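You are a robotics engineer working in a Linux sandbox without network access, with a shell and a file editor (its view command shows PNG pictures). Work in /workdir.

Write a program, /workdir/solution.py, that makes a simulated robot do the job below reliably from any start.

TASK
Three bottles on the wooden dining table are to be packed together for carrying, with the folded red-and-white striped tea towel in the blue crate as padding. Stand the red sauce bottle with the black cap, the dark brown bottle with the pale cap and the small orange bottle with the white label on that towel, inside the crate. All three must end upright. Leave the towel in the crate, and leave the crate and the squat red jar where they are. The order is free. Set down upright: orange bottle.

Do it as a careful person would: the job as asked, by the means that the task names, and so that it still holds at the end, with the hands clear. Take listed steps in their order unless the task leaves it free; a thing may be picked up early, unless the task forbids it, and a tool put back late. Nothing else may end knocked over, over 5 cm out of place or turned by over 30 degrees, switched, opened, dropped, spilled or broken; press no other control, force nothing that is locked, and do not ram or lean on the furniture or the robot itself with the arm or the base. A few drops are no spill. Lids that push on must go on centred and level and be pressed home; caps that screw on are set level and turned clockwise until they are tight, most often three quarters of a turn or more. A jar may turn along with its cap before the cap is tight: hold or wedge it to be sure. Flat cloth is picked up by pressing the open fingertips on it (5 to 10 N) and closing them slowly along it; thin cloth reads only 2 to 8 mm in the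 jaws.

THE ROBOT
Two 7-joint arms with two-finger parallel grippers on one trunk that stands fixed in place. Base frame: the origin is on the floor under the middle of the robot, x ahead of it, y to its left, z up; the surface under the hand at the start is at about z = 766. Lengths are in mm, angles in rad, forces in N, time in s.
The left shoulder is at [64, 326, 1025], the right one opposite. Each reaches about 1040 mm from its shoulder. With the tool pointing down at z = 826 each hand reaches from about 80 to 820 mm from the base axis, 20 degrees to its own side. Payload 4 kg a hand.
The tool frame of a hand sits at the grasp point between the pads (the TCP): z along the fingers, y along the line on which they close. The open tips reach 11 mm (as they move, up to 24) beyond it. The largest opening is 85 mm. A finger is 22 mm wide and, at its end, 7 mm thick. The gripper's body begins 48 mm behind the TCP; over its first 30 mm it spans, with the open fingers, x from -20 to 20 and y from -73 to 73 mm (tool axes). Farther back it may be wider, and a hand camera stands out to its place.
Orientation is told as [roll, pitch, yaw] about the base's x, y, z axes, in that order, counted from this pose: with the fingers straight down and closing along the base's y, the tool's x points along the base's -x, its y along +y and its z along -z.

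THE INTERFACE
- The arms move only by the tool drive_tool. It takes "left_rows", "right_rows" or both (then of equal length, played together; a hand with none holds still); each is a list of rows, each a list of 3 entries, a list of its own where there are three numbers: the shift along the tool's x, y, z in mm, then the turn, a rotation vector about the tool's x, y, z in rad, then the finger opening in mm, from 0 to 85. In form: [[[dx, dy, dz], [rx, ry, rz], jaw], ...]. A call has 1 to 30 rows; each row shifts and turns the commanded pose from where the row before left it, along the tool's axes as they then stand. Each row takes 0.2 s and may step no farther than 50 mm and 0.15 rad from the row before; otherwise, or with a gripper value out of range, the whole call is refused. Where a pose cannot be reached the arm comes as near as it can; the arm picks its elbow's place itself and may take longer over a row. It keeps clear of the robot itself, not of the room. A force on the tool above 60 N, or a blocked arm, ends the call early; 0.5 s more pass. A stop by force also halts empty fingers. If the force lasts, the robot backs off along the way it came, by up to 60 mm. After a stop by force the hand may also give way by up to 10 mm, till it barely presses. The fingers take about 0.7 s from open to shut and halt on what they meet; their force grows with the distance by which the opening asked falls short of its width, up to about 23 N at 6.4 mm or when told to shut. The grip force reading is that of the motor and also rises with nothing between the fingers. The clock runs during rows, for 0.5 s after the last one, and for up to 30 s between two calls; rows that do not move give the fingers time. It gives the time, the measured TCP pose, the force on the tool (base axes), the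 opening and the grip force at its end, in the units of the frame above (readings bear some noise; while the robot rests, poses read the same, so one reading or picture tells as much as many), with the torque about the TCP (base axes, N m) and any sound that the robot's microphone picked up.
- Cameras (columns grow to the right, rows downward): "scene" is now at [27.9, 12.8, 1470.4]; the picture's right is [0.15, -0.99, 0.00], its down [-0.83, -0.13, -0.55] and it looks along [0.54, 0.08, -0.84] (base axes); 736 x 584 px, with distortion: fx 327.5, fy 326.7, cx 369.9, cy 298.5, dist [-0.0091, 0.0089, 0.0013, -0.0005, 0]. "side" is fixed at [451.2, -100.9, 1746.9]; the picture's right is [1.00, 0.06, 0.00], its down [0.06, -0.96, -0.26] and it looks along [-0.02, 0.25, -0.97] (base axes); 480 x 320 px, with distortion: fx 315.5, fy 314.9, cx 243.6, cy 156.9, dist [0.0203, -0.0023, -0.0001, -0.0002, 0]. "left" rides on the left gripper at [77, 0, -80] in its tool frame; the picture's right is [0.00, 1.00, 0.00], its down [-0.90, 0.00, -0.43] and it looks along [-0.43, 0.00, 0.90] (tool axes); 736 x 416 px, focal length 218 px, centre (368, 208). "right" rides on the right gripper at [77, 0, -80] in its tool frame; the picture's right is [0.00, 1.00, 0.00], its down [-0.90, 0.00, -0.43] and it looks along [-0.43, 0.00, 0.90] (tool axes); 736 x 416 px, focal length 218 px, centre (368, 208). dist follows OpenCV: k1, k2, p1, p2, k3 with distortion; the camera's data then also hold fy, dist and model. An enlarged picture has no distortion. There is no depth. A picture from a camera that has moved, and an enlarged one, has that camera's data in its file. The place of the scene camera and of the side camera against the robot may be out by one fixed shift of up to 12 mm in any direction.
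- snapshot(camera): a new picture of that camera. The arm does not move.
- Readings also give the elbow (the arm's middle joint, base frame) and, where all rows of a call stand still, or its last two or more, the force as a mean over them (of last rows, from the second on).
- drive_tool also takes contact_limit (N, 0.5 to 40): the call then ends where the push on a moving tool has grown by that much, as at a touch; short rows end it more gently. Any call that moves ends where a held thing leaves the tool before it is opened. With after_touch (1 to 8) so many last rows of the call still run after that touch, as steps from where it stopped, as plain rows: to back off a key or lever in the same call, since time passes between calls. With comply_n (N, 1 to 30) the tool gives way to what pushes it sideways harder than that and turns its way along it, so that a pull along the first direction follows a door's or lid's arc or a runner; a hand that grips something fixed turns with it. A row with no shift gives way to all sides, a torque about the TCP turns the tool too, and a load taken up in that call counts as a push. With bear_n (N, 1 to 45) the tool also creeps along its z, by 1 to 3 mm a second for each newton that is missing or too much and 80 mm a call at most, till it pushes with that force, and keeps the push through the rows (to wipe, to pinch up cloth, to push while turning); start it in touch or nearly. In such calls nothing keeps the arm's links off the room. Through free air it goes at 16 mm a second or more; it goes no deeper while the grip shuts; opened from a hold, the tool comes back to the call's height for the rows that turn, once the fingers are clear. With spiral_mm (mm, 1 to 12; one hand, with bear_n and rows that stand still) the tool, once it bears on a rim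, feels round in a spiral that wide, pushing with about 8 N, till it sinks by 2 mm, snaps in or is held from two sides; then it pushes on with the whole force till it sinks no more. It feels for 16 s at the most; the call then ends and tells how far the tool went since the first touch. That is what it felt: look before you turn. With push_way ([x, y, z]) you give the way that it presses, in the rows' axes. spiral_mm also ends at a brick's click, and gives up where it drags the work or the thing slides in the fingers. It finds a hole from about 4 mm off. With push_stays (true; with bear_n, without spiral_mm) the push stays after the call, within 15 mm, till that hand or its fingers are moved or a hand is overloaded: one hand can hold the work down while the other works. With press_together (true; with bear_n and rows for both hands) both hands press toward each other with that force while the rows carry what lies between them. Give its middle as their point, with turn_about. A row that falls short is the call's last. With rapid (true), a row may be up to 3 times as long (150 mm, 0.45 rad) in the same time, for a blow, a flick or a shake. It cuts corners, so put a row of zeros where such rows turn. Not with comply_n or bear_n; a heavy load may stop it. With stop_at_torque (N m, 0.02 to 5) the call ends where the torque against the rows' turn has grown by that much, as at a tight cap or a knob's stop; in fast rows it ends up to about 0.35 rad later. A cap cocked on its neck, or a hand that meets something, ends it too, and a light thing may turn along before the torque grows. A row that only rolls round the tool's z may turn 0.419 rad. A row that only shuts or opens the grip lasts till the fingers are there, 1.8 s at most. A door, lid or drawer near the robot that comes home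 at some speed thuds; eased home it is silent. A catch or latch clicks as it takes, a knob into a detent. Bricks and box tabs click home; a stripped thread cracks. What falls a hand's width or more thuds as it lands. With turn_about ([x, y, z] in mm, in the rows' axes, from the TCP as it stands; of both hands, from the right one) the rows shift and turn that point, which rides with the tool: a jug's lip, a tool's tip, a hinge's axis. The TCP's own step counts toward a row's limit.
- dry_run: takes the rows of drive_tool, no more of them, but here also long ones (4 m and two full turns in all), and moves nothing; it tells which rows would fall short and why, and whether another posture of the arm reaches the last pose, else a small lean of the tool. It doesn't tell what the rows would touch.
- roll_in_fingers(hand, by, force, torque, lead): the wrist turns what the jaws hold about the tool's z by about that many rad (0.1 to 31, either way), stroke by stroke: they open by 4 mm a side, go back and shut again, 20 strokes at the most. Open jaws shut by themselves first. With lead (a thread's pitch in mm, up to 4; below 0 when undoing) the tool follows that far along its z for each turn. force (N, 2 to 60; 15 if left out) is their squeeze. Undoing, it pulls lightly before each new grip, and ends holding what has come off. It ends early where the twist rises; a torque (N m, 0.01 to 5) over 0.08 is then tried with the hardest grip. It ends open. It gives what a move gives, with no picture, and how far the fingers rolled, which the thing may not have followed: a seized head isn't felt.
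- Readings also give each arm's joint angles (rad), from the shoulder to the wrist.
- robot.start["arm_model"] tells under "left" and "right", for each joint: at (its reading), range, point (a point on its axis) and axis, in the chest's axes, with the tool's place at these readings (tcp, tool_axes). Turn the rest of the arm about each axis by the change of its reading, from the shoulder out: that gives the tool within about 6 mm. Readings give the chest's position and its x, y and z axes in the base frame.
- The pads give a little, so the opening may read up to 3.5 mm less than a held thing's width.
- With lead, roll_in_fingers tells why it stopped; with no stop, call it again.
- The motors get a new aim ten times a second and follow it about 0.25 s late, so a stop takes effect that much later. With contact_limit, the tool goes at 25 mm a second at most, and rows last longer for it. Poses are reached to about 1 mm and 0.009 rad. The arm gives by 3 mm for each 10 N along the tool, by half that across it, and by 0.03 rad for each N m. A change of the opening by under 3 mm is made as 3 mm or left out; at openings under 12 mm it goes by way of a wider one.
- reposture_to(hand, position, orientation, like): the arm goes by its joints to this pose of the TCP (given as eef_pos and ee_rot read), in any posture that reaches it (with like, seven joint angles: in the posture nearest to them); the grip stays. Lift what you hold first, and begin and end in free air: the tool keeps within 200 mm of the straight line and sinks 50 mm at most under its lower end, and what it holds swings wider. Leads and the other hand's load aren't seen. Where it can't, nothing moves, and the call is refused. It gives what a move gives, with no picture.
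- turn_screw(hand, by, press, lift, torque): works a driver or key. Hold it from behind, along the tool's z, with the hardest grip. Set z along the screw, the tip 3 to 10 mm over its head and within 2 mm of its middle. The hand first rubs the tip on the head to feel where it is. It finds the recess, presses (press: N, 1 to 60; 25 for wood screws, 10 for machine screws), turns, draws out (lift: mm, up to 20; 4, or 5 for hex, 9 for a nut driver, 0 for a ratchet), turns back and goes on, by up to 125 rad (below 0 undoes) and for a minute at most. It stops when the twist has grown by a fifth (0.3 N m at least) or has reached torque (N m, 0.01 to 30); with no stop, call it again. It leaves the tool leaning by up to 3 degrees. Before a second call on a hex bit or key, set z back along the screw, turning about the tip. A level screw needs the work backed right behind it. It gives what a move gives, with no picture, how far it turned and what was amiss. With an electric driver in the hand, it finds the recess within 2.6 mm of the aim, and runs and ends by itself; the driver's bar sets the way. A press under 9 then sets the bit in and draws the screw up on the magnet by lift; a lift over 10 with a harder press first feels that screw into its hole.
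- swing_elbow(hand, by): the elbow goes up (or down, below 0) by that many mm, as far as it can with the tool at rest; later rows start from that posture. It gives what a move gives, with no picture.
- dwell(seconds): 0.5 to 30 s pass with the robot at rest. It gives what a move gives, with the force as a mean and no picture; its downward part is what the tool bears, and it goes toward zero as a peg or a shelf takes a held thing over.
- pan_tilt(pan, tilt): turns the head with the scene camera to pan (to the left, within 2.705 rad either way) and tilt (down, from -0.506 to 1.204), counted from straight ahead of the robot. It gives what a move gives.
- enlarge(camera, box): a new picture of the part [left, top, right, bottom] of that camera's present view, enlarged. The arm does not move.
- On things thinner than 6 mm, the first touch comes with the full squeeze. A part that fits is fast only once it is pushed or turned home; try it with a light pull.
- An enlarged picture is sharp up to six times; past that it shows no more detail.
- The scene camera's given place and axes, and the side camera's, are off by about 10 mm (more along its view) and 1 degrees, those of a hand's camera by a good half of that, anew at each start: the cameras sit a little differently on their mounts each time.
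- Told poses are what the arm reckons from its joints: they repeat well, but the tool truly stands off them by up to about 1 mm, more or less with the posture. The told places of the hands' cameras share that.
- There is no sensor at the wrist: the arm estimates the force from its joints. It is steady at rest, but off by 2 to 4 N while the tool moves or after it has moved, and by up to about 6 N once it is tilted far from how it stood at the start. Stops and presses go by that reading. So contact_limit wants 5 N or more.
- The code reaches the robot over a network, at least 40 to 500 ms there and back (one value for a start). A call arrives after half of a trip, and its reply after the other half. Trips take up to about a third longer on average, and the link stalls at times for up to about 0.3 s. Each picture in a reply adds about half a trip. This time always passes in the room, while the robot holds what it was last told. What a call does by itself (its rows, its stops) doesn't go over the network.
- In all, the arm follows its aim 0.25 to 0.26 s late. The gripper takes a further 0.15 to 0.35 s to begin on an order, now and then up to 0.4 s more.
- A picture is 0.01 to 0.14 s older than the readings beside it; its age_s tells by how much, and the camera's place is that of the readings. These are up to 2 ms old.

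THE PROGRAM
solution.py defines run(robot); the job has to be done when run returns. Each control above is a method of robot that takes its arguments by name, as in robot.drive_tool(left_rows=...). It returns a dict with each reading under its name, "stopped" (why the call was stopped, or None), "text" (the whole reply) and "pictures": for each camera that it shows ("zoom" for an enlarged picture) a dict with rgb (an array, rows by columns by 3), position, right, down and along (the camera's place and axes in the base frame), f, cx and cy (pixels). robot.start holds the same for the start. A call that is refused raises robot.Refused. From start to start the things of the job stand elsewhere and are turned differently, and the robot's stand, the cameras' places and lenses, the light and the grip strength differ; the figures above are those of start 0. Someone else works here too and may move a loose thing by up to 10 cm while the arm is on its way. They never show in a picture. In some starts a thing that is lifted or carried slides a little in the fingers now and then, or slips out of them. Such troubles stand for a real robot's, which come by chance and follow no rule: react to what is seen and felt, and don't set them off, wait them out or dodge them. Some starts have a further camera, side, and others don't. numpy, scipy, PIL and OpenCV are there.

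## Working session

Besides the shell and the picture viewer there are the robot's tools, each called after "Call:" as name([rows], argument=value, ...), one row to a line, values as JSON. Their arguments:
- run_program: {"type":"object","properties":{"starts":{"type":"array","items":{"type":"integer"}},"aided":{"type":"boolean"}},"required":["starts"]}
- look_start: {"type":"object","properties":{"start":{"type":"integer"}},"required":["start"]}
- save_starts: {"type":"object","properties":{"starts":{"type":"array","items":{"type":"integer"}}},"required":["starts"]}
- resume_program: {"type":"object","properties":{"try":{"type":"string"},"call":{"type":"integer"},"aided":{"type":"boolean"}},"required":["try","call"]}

Start 0 reads:
time: 0.0
left_eef_pos: [458.6, 292.1, 1085.5]
left_ee_rot: [0.0, -0.002, 0.002]
left_ft_force: [0.0, 0.0, 0.0]
left_moment: [0.0, 0.0, 0.0]
left_finger_gap: 85.2
left_grip_force: 0.0
left_joint angles: [2.33, -0.773, 1.347, 1.518, 0.768, 1.763, 2.257]
left_elbow: [267.0, 532.9, 1330.1]
right_eef_pos: [449.8, -95.9, 1093.5]
right_ee_rot: [0.0, 0.0, 0.0]
right_ft_force: [0.0, 0.0, 0.0]
right_moment: [0.0, 0.0, 0.0]
right_finger_gap: 85.2
right_grip_force: 0.0
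right_joint angles: [0.258, 0.375, -0.433, 1.276, 0.154, 1.524, 2.468]
right_elbow: [208.0, -297.0, 1416.9]
chest position: [-0.0, -0.0, 1024.8]
chest axes: [[1.0, 0.0004, 0.0], [-0.0004, 1.0, 0.0], [0.0, 0.0, 1.0]]
head pan, tilt: [0.15, 0.993]
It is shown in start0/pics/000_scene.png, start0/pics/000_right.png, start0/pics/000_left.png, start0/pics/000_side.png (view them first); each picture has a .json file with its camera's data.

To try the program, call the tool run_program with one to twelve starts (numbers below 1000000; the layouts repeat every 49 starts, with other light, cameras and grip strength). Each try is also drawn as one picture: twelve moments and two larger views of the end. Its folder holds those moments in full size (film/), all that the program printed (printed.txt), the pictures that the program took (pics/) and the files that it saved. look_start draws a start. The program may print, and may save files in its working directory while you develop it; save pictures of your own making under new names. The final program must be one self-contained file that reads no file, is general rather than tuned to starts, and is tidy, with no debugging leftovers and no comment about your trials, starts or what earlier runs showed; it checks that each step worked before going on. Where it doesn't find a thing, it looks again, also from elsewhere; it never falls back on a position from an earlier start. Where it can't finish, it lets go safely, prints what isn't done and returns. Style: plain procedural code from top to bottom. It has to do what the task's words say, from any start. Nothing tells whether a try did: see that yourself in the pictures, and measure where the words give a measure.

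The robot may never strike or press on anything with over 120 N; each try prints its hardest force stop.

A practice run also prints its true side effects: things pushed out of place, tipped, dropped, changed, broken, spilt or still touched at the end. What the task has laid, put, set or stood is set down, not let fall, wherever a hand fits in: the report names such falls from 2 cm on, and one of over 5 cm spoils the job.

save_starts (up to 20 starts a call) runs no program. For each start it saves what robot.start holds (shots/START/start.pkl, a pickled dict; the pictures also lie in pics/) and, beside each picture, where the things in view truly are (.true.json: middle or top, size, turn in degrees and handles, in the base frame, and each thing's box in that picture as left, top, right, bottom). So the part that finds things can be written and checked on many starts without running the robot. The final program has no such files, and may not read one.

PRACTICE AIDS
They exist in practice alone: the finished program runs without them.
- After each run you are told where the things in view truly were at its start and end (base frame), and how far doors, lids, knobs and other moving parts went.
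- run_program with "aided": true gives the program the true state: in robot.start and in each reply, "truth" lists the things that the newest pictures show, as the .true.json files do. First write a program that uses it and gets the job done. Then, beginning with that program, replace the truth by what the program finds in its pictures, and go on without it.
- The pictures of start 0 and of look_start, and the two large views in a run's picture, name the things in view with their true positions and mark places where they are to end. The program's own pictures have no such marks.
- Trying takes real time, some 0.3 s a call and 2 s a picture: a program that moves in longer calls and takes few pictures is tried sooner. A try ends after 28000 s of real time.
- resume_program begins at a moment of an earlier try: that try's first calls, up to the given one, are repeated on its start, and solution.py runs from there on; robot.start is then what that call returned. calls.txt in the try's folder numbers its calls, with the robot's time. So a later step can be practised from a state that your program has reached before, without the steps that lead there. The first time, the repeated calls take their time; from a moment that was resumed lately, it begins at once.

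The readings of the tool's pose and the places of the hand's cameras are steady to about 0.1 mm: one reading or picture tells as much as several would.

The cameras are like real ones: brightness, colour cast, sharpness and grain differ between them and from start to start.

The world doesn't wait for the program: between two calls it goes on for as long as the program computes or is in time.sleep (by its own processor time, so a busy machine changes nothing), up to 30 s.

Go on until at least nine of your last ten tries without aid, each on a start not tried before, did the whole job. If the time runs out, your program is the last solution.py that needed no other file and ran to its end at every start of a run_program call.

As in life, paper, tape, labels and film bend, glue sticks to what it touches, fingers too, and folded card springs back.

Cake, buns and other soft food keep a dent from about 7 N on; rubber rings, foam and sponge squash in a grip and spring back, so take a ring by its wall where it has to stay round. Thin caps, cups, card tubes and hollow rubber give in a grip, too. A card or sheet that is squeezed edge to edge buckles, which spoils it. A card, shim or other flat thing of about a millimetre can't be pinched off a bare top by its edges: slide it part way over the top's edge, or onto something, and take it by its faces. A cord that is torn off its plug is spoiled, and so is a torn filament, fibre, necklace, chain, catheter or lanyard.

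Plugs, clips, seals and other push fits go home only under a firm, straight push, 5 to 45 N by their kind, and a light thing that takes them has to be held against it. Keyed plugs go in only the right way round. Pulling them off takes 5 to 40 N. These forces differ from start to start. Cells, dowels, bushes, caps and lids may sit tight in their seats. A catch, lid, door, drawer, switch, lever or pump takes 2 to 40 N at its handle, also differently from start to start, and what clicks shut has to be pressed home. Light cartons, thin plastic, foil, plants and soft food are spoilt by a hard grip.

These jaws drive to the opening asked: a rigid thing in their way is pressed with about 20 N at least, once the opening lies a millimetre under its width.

```bash
cd /workdir; ls -laR . | head -50; cat start0/pics/*.json; nproc; python3 -V; python3 -c "import cv2, scipy, numpy; print(cv2.__version__, scipy.__version__, numpy.__version__)"; pip list 2>/dev/null
```

```text
.:
total 16
drwxr-xr-x  4 agent agent 4096 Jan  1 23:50 .
drwxr-xr-x 22 root  root  4096 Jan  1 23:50 ..
drwxr-xr-x  2 agent agent 4096 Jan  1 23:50 pics
drwxr-xr-x  3 agent agent 4096 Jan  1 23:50 start0

./pics:
total 8
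drwxr-xr-x 2 agent agent 4096 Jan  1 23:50 .
drwxr-xr-x 4 agent agent 4096 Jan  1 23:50 ..

./start0:
total 12
drwxr-xr-x 3 agent agent 4096 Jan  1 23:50 .
drwxr-xr-x 4 agent agent 4096 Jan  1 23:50 ..
drwxr-xr-x 2 agent agent 4096 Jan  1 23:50 pics

./start0/pics:
total 1552
drwxr-xr-x 2 agent agent   4096 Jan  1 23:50 .
drwxr-xr-x 3 agent agent   4096 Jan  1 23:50 ..
-rw-r--r-- 1 agent agent    191 Jan  1  1970 000_left.json
-rw-r--r-- 1 agent agent 461078 Jan  1  1970 000_left.png
-rw-r--r-- 1 agent agent    190 Jan  1  1970 000_right.json
-rw-r--r-- 1 agent agent 376724 Jan  1  1970 000_right.png
-rw-r--r-- 1 agent agent    272 Jan  1  1970 000_scene.json
-rw-r--r-- 1 agent agent 506969 Jan  1  1970 000_scene.png
-rw-r--r-- 1 agent agent    273 Jan  1  1970 000_side.json
-rw-r--r-- 1 agent agent 213642 Jan  1  1970 000_side.png
{"position": [382.0, 292.7, 1164.3], "right": [-0.0028, 1.0, 0.0003], "down": [0.902, 0.0023, 0.4316], "along": [0.4316, 0.0014, -0.902], "f": 218.0, "cx": 368.0, "cy": 208.0, "age_s": 0.047}{"position": [371.9, -94.5, 1172.3], "right": [0.0, 1.0, 0.0012], "down": [0.9029, -0.0005, 0.4299], "along": [0.4299, 0.0011, -0.9029], "f": 218.0, "cx": 368.0, "cy": 208.0, "age_s": 0.041}{"position": [27.9, 12.8, 1470.4], "right": [0.1506, -0.9886, 0.0], "down": [-0.8282, -0.1262, -0.546], "along": [0.5398, 0.0822, -0.8378], "f": 327.5, "cx": 369.9, "cy": 298.5, "fy": 326.7, "dist": [-0.0091, 0.0089, 0.0013, -0.0005, 0], "model": "radial", "age_s": 0.049}{"position": [451.2, -100.9, 1746.9], "right": [0.998, 0.0629, 0.0], "down": [0.0608, -0.965, -0.2552], "along": [-0.016, 0.2547, -0.9669], "f": 315.5, "cx": 243.6, "cy": 156.9, "fy": 314.9, "dist": [0.0203, -0.0023, -0.0001, -0.0002, 0], "model": "radial", "age_s": 0.076}2
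Python 3.13.15
4.12.0 1.16.1 2.3.5
```

View /workdir/start0/pics/000_scene.png

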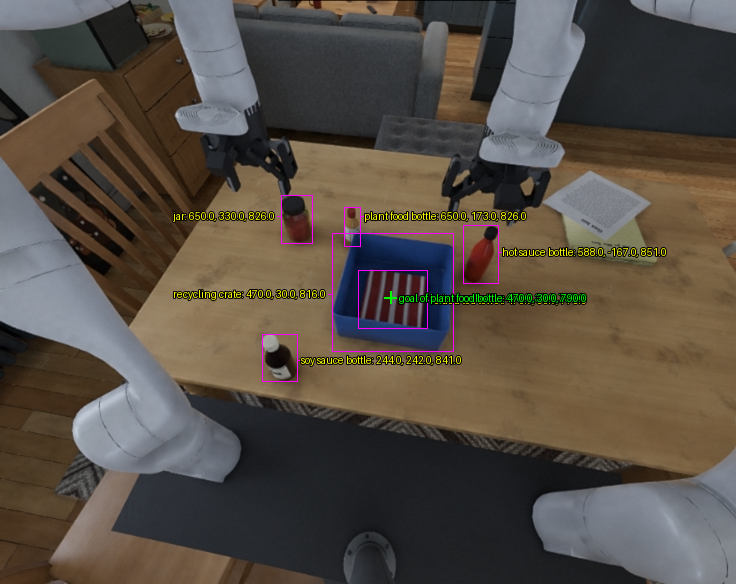

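View /workdir/start0/pics/000_right.png

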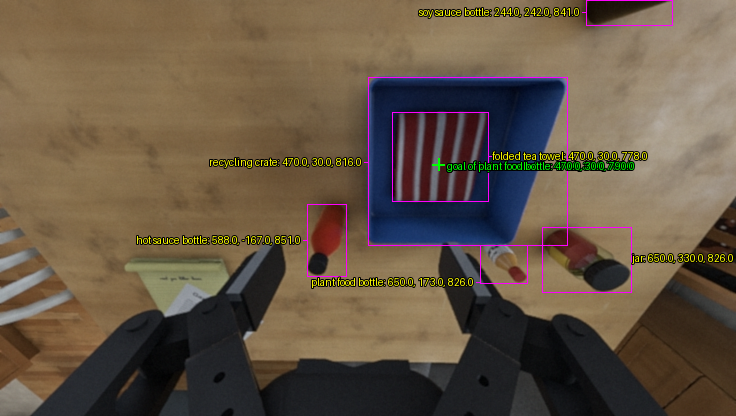

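View /workdir/start0/pics/000_left.png

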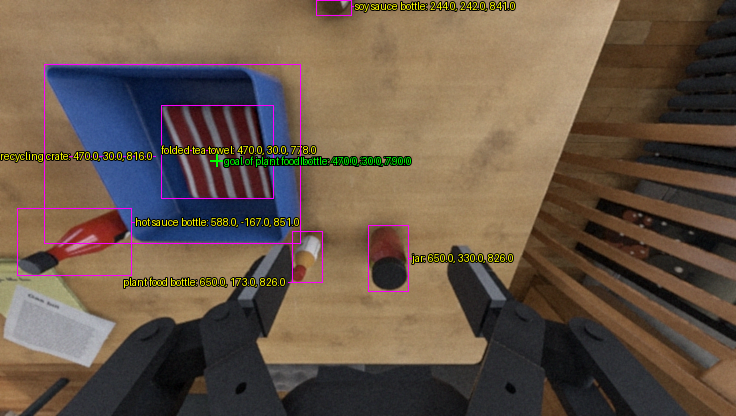

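View /workdir/start0/pics/000_side.png

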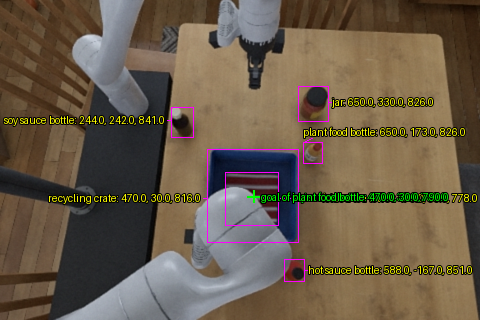

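Call:
save_starts(starts=[0,1,2,3,4,5,6,7,8,9,10,11,12,13,14,15,16,17,18,19])

```text
shots/0: start.pkl, pics/000_scene.true.json, pics/000_right.true.json, pics/000_left.true.json, pics/000_side.true.json
shots/1: start.pkl, pics/000_scene.true.json, pics/000_right.true.json, pics/000_left.true.json, pics/000_side.true.json
shots/2: start.pkl, pics/000_scene.true.json, pics/000_right.true.json, pics/000_left.true.json, pics/000_side.true.json
shots/3: start.pkl, pics/000_scene.true.json, pics/000_right.true.json, pics/000_left.true.json, pics/000_side.true.json
shots/4: start.pkl, pics/000_scene.true.json, pics/000_right.true.json, pics/000_left.true.json, pics/000_side.true.json
shots/5: start.pkl, pics/000_scene.true.json, pics/000_right.true.json, pics/000_left.true.json, pics/000_side.true.json
shots/6: start.pkl, pics/000_scene.true.json, pics/000_right.true.json, pics/000_left.true.json, pics/000_side.true.json
shots/7: start.pkl, pics/000_scene.true.json, pics/000_right.true.json, pics/000_left.true.json, pics/000_side.true.json
shots/8: start.pkl, pics/000_scene.true.json, pics/000_right.true.json, pics/000_left.true.json, pics/000_side.true.json
shots/9: start.pkl, pics/000_scene.true.json, pics/000_right.true.json, pics/000_left.true.json, pics/000_side.true.json
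shots/10: start.pkl, pics/000_scene.true.json, pics/000_right.true.json, pics/000_left.true.json, pics/000_side.true.json
shots/11: start.pkl, pics/000_scene.true.json, pics/000_right.true.json, pics/000_left.true.json, pics/000_side.true.json
shots/12: start.pkl, pics/000_scene.true.json, pics/000_right.true.json, pics/000_left.true.json, pics/000_side.true.json
shots/13: start.pkl, pics/000_scene.true.json, pics/000_right.true.json, pics/000_left.true.json, pics/000_side.true.json
shots/14: start.pkl, pics/000_scene.true.json, pics/000_right.true.json, pics/000_left.true.json, pics/000_side.true.json
shots/15: start.pkl, pics/000_scene.true.json, pics/000_right.true.json, pics/000_left.true.json, pics/000_side.true.json
shots/16: start.pkl, pics/000_scene.true.json, pics/000_right.true.json, pics/000_left.true.json, pics/000_side.true.json
shots/17: start.pkl, pics/000_scene.true.json, pics/000_right.true.json, pics/000_left.true.json, pics/000_side.true.json
shots/18: start.pkl, pics/000_scene.true.json, pics/000_right.true.json, pics/000_left.true.json, pics/000_side.true.json
shots/19: start.pkl, pics/000_scene.true.json, pics/000_right.true.json, pics/000_left.true.json, pics/000_side.true.json
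```

```bash
cd /workdir; ls shots/0 shots/0/pics; cat shots/0/pics/000_scene.true.json; echo; cat shots/0/pics/000_right.true.json; python3 -c "
import pickle
d=pickle.load(open('shots/0/start.pkl','rb'))
for k,v in d.items():
    if k=='pictures':
        for c,p in v.items(): print(c,{a:(b if a!='rgb' else b.shape) for a,b in p.items()})
    else: print(k, repr(v))
"
```

```text
shots/0:
pics
start.pkl

shots/0/pics:
000_left.json
000_left.png
000_left.true.json
000_right.json
000_right.png
000_right.true.json
000_scene.json
000_scene.png
000_scene.true.json
000_side.json
000_side.png
000_side.true.json
{"time_s": 0.0, "things": [{"name": "hot sauce bottle", "centre": [588.0, -167.0, 851.0], "size": [52.0, 52.0, 170.0], "yaw": 73.0, "tilt": 0, "foot_top_z": [766.0, 936.0], "box": [463, 225, 498, 283]}, {"name": "folded tea towel", "centre": [470.0, 30.0, 778.0], "size": [158.0, 164.0, 17.0], "yaw": 90.0, "tilt": 0, "foot_top_z": [769.0, 787.0], "box": [358, 270, 427, 328]}, {"name": "soy sauce bottle", "centre": [244.0, 242.0, 841.0], "size": [52.0, 52.0, 150.0], "yaw": -138.0, "tilt": 0, "foot_top_z": [766.0, 916.0], "box": [262, 334, 297, 381]}, {"name": "plant food bottle", "centre": [650.0, 173.0, 826.0], "size": [40.0, 40.0, 120.0], "yaw": 56.0, "tilt": 0, "foot_top_z": [766.0, 886.0], "box": [344, 207, 360, 246]}, {"name": "recycling crate", "centre": [470.0, 30.0, 816.0], "size": [250.0, 250.0, 100.0], "yaw": 90.0, "tilt": 0, "foot_top_z": [766.0, 866.0], "box": [332, 233, 453, 351]}, {"name": "jar", "centre": [650.0, 330.0, 826.0], "size": [72.0, 72.0, 120.0], "yaw": 90.0, "tilt": 0, "foot_top_z": [766.0, 886.0], "box": [281, 195, 312, 243]}]}
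{"time_s": 0.0, "things": [{"name": "hot sauce bottle", "centre": [588.0, -167.0, 851.0], "size": [52.0, 52.0, 170.0], "yaw": 73.0, "tilt": 0, "foot_top_z": [766.0, 936.0], "box": [307, 204, 346, 276]}, {"name": "folded tea towel", "centre": [470.0, 30.0, 778.0], "size": [158.0, 164.0, 17.0], "yaw": 90.0, "tilt": 0, "foot_top_z": [769.0, 787.0], "box": [392, 112, 488, 201]}, {"name": "soy sauce bottle", "centre": [244.0, 242.0, 841.0], "size": [52.0, 52.0, 150.0], "yaw": -138.0, "tilt": 0, "foot_top_z": [766.0, 916.0], "box": [586, 0, 672, 25]}, {"name": "plant food bottle", "centre": [650.0, 173.0, 826.0], "size": [40.0, 40.0, 120.0], "yaw": 56.0, "tilt": 0, "foot_top_z": [766.0, 886.0], "box": [480, 245, 527, 283]}, {"name": "recycling crate", "centre": [470.0, 30.0, 816.0], "size": [250.0, 250.0, 100.0], "yaw": 90.0, "tilt": 0, "foot_top_z": [766.0, 866.0], "box": [368, 77, 567, 245]}, {"name": "jar", "centre": [650.0, 330.0, 826.0], "size": [72.0, 72.0, 120.0], "yaw": 90.0, "tilt": 0, "foot_top_z": [766.0, 886.0], "box": [542, 227, 631, 292]}]}stopped None
text 'time: 0.0\nleft_eef_pos: [458.6, 292.1, 1085.5]\nleft_ee_rot: [0.0, -0.002, 0.002]\nleft_ft_force: [0.0, 0.0, 0.0]\nleft_moment: [0.0, 0.0, 0.0]\nleft_finger_gap: 85.2\nleft_grip_force: 0.0\nleft_joint angles: [2.33, -0.773, 1.347, 1.518, 0.768, 1.763, 2.257]\nleft_elbow: [267.0, 532.9, 1330.1]\nright_eef_pos: [449.8, -95.9, 1093.5]\nright_ee_rot: [0.0, 0.0, 0.0]\nright_ft_force: [0.0, 0.0, 0.0]\nright_moment: [0.0, 0.0, 0.0]\nright_finger_gap: 85.2\nright_grip_force: 0.0\nright_joint angles: [0.258, 0.375, -0.433, 1.276, 0.154, 1.524, 2.468]\nright_elbow: [208.0, -297.0, 1416.9]\nchest position: [-0.0, -0.0, 1024.8]\nchest axes: [[1.0, 0.0004, 0.0], [-0.0004, 1.0, 0.0], [0.0, 0.0, 1.0]]\nhead pan, tilt: [0.15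, 0.993]'
time 0.0
left_eef_pos [458.6, 292.1, 1085.5]
left_ee_rot [0.0, -0.002, 0.002]
left_ft_force [0.0, 0.0, 0.0]
left_moment [0.0, 0.0, 0.0]
left_finger_gap 85.2
left_grip_force 0.0
left_joint angles [2.33, -0.773, 1.347, 1.518, 0.768, 1.763, 2.257]
left_elbow [267.0, 532.9, 1330.1]
right_eef_pos [449.8, -95.9, 1093.5]
right_ee_rot [0.0, 0.0, 0.0]
right_ft_force [0.0, 0.0, 0.0]
right_moment [0.0, 0.0, 0.0]
right_finger_gap 85.2
right_grip_force 0.0
right_joint angles [0.258, 0.375, -0.433, 1.276, 0.154, 1.524, 2.468]
right_elbow [208.0, -297.0, 1416.9]
chest position [-0.0, -0.0, 1024.8]
chest axes [[1.0, 0.0004, 0.0], [-0.0004, 1.0, 0.0], [0.0, 0.0, 1.0]]
head pan, tilt [0.15, 0.993]
scene {'position': array([  27.9,   12.8, 1470.4]), 'right': array([ 0.1506, -0.9886,  0.    ]), 'down': array([-0.8282, -0.1262, -0.546 ]), 'along': array([ 0.5398,  0.0822, -0.8378]), 'f': 327.5, 'cx': 369.9, 'cy': 298.5, 'fy': 326.7, 'dist': array([-0.0091,  0.0089,  0.0013, -0.0005,  0.    ]), 'model': 'radial', 'age_s': 0.049, 'rgb': (584, 736, 3)}
right {'position': array([ 371.9,  -94.5, 1172.3]), 'right': array([0.    , 1.    , 0.0012]), 'down': array([ 9.029e-01, -5.000e-04,  4.299e-01]), 'along': array([ 0.4299,  0.0011, -0.9029]), 'f': 218.0, 'cx': 368.0, 'cy': 208.0, 'age_s': 0.041, 'rgb': (416, 736, 3)}
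left {'position': array([ 382. ,  292.7, 1164.3]), 'right': array([-2.8e-03,  1.0e+00,  3.0e-04]), 'down': array([0.902 , 0.0023, 0.4316]), 'along': array([ 0.4316,  0.0014, -0.902 ]), 'f': 218.0, 'cx': 368.0, 'cy': 208.0, 'age_s': 0.047, 'rgb': (416, 736, 3)}
side {'position': array([ 451.2, -100.9, 1746.9]), 'right': array([0.998 , 0.0629, 0.    ]), 'down': array([ 0.0608, -0.965 , -0.2552]), 'along': array([-0.016 ,  0.2547, -0.9669]), 'f': 315.5, 'cx': 243.6, 'cy': 156.9, 'fy': 314.9, 'dist': array([ 0.0203, -0.0023, -0.0001, -0.0002,  0.    ]), 'model': 'radial', 'age_s': 0.076, 'rgb': (320, 480, 3)}
arm_model {'left': {'at': [2.33019, -0.77388, 1.34774, 1.51774, 0.76864, 1.76296, 2.25706], 'range': [[-3.05433, 3.05433], [-2.19911, 2.19911], [-3.05433, 3.05433], [0.03491, 2.53073], [-3.05433, 3.05433], [-2.04204, 2.04204], [-3.05433, 3.05433]], 'point': [[60.0, 330.0, -128.4], [63.9, 326.3, 0.0], [169.8, 428.6, 150.5], [266.9, 533.0, 305.3], [392.7, 372.7, 349.7], [458.6, 292.3, 370.1], [458.6, 292.1, 202.6]], 'axis': [[0.0, 0.0, -1.0], [0.7253, -0.6884, 0.0], [0.4812, 0.507, 0.7151], [0.6406, 0.3535, -0.6817], [0.6231, -0.7582, 0.1923], [0.7725, 0.635, 0.0007], [0.0013, -0.0006, -1.0]], 'slides': [False, False, False, False, False, False, False], 'tcp': [458.8, 292.0, 60.6], 'tool_axes': [[-1.0, -0.0018, -0.0013], [-0.0018, 1.0, -0.0006], [0.0013, -0.0006, -1.0]]}, 'right': {'at': [0.25831, 0.37559, -0.43354, 1.27566, 0.15429, 1.52297, 2.46842], 'range': [[-3.05433, 3.05433], [-2.19911, 2.19911], [-3.05433, 3.05433], [0.03491, 2.53073], [-3.05433, 3.05433], [-2.04204, 2.04204], [-3.05433, 3.05433]], 'point': [[60.0, -330.0, -128.4], [61.4, -335.2, 0.0], [137.6, -321.7, 195.7], [208.3, -297.0, 392.4], [367.3, -162.3, 383.4], [450.0, -96.3, 378.3], [449.8, -96.1, 210.9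]], 'axis': [[0.0, 0.0, 1.0], [-0.2554, 0.9668, 0.0], [-0.3547, -0.0937, -0.9303], [-0.6096, 0.7775, 0.1541], [-0.7814, -0.6222, 0.0479], [-0.6229, 0.7823, 0.0006], [0.0004, -0.0004, 1.0]], 'slides': [False, False, False, False, False, False, False], 'tcp': [449.7, -96.1, 68.8], 'tool_axes': [[-1.0, 0.0008, 0.0004], [0.0008, 1.0, 0.0004], [-0.0004, 0.0004, -1.0]]}}
```

Call:
save_starts(starts=[20,21,22,23,24,25,26,27,28,29,30,31,32,33,34,35,36,37,38])

```text
shots/20: start.pkl, pics/000_scene.true.json, pics/000_right.true.json, pics/000_left.true.json, pics/000_side.true.json
shots/21: start.pkl, pics/000_scene.true.json, pics/000_right.true.json, pics/000_left.true.json, pics/000_side.true.json
shots/22: start.pkl, pics/000_scene.true.json, pics/000_right.true.json, pics/000_left.true.json, pics/000_side.true.json
shots/23: start.pkl, pics/000_scene.true.json, pics/000_right.true.json, pics/000_left.true.json, pics/000_side.true.json
shots/24: start.pkl, pics/000_scene.true.json, pics/000_right.true.json, pics/000_left.true.json, pics/000_side.true.json
shots/25: start.pkl, pics/000_scene.true.json, pics/000_right.true.json, pics/000_left.true.json, pics/000_side.true.json
shots/26: start.pkl, pics/000_scene.true.json, pics/000_right.true.json, pics/000_left.true.json, pics/000_side.true.json
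shots/27: start.pkl, pics/000_scene.true.json, pics/000_right.true.json, pics/000_left.true.json, pics/000_side.true.json
shots/28: start.pkl, pics/000_scene.true.json, pics/000_right.true.json, pics/000_left.true.json, pics/000_side.true.json
shots/29: start.pkl, pics/000_scene.true.json, pics/000_right.true.json, pics/000_left.true.json, pics/000_side.true.json
shots/30: start.pkl, pics/000_scene.true.json, pics/000_right.true.json, pics/000_left.true.json, pics/000_side.true.json
shots/31: start.pkl, pics/000_scene.true.json, pics/000_right.true.json, pics/000_left.true.json, pics/000_side.true.json
shots/32: start.pkl, pics/000_scene.true.json, pics/000_right.true.json, pics/000_left.true.json, pics/000_side.true.json
shots/33: start.pkl, pics/000_scene.true.json, pics/000_right.true.json, pics/000_left.true.json, pics/000_side.true.json
shots/34: start.pkl, pics/000_scene.true.json, pics/000_right.true.json, pics/000_left.true.json, pics/000_side.true.json
shots/35: start.pkl, pics/000_scene.true.json, pics/000_right.true.json, pics/000_left.true.json, pics/000_side.true.json
shots/36: start.pkl, pics/000_scene.true.json, pics/000_right.true.json, pics/000_left.true.json, pics/000_side.true.json
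shots/37: start.pkl, pics/000_scene.true.json, pics/000_right.true.json, pics/000_left.true.json, pics/000_side.true.json
shots/38: start.pkl, pics/000_scene.true.json, pics/000_right.true.json, pics/000_left.true.json, pics/000_side.true.json
```

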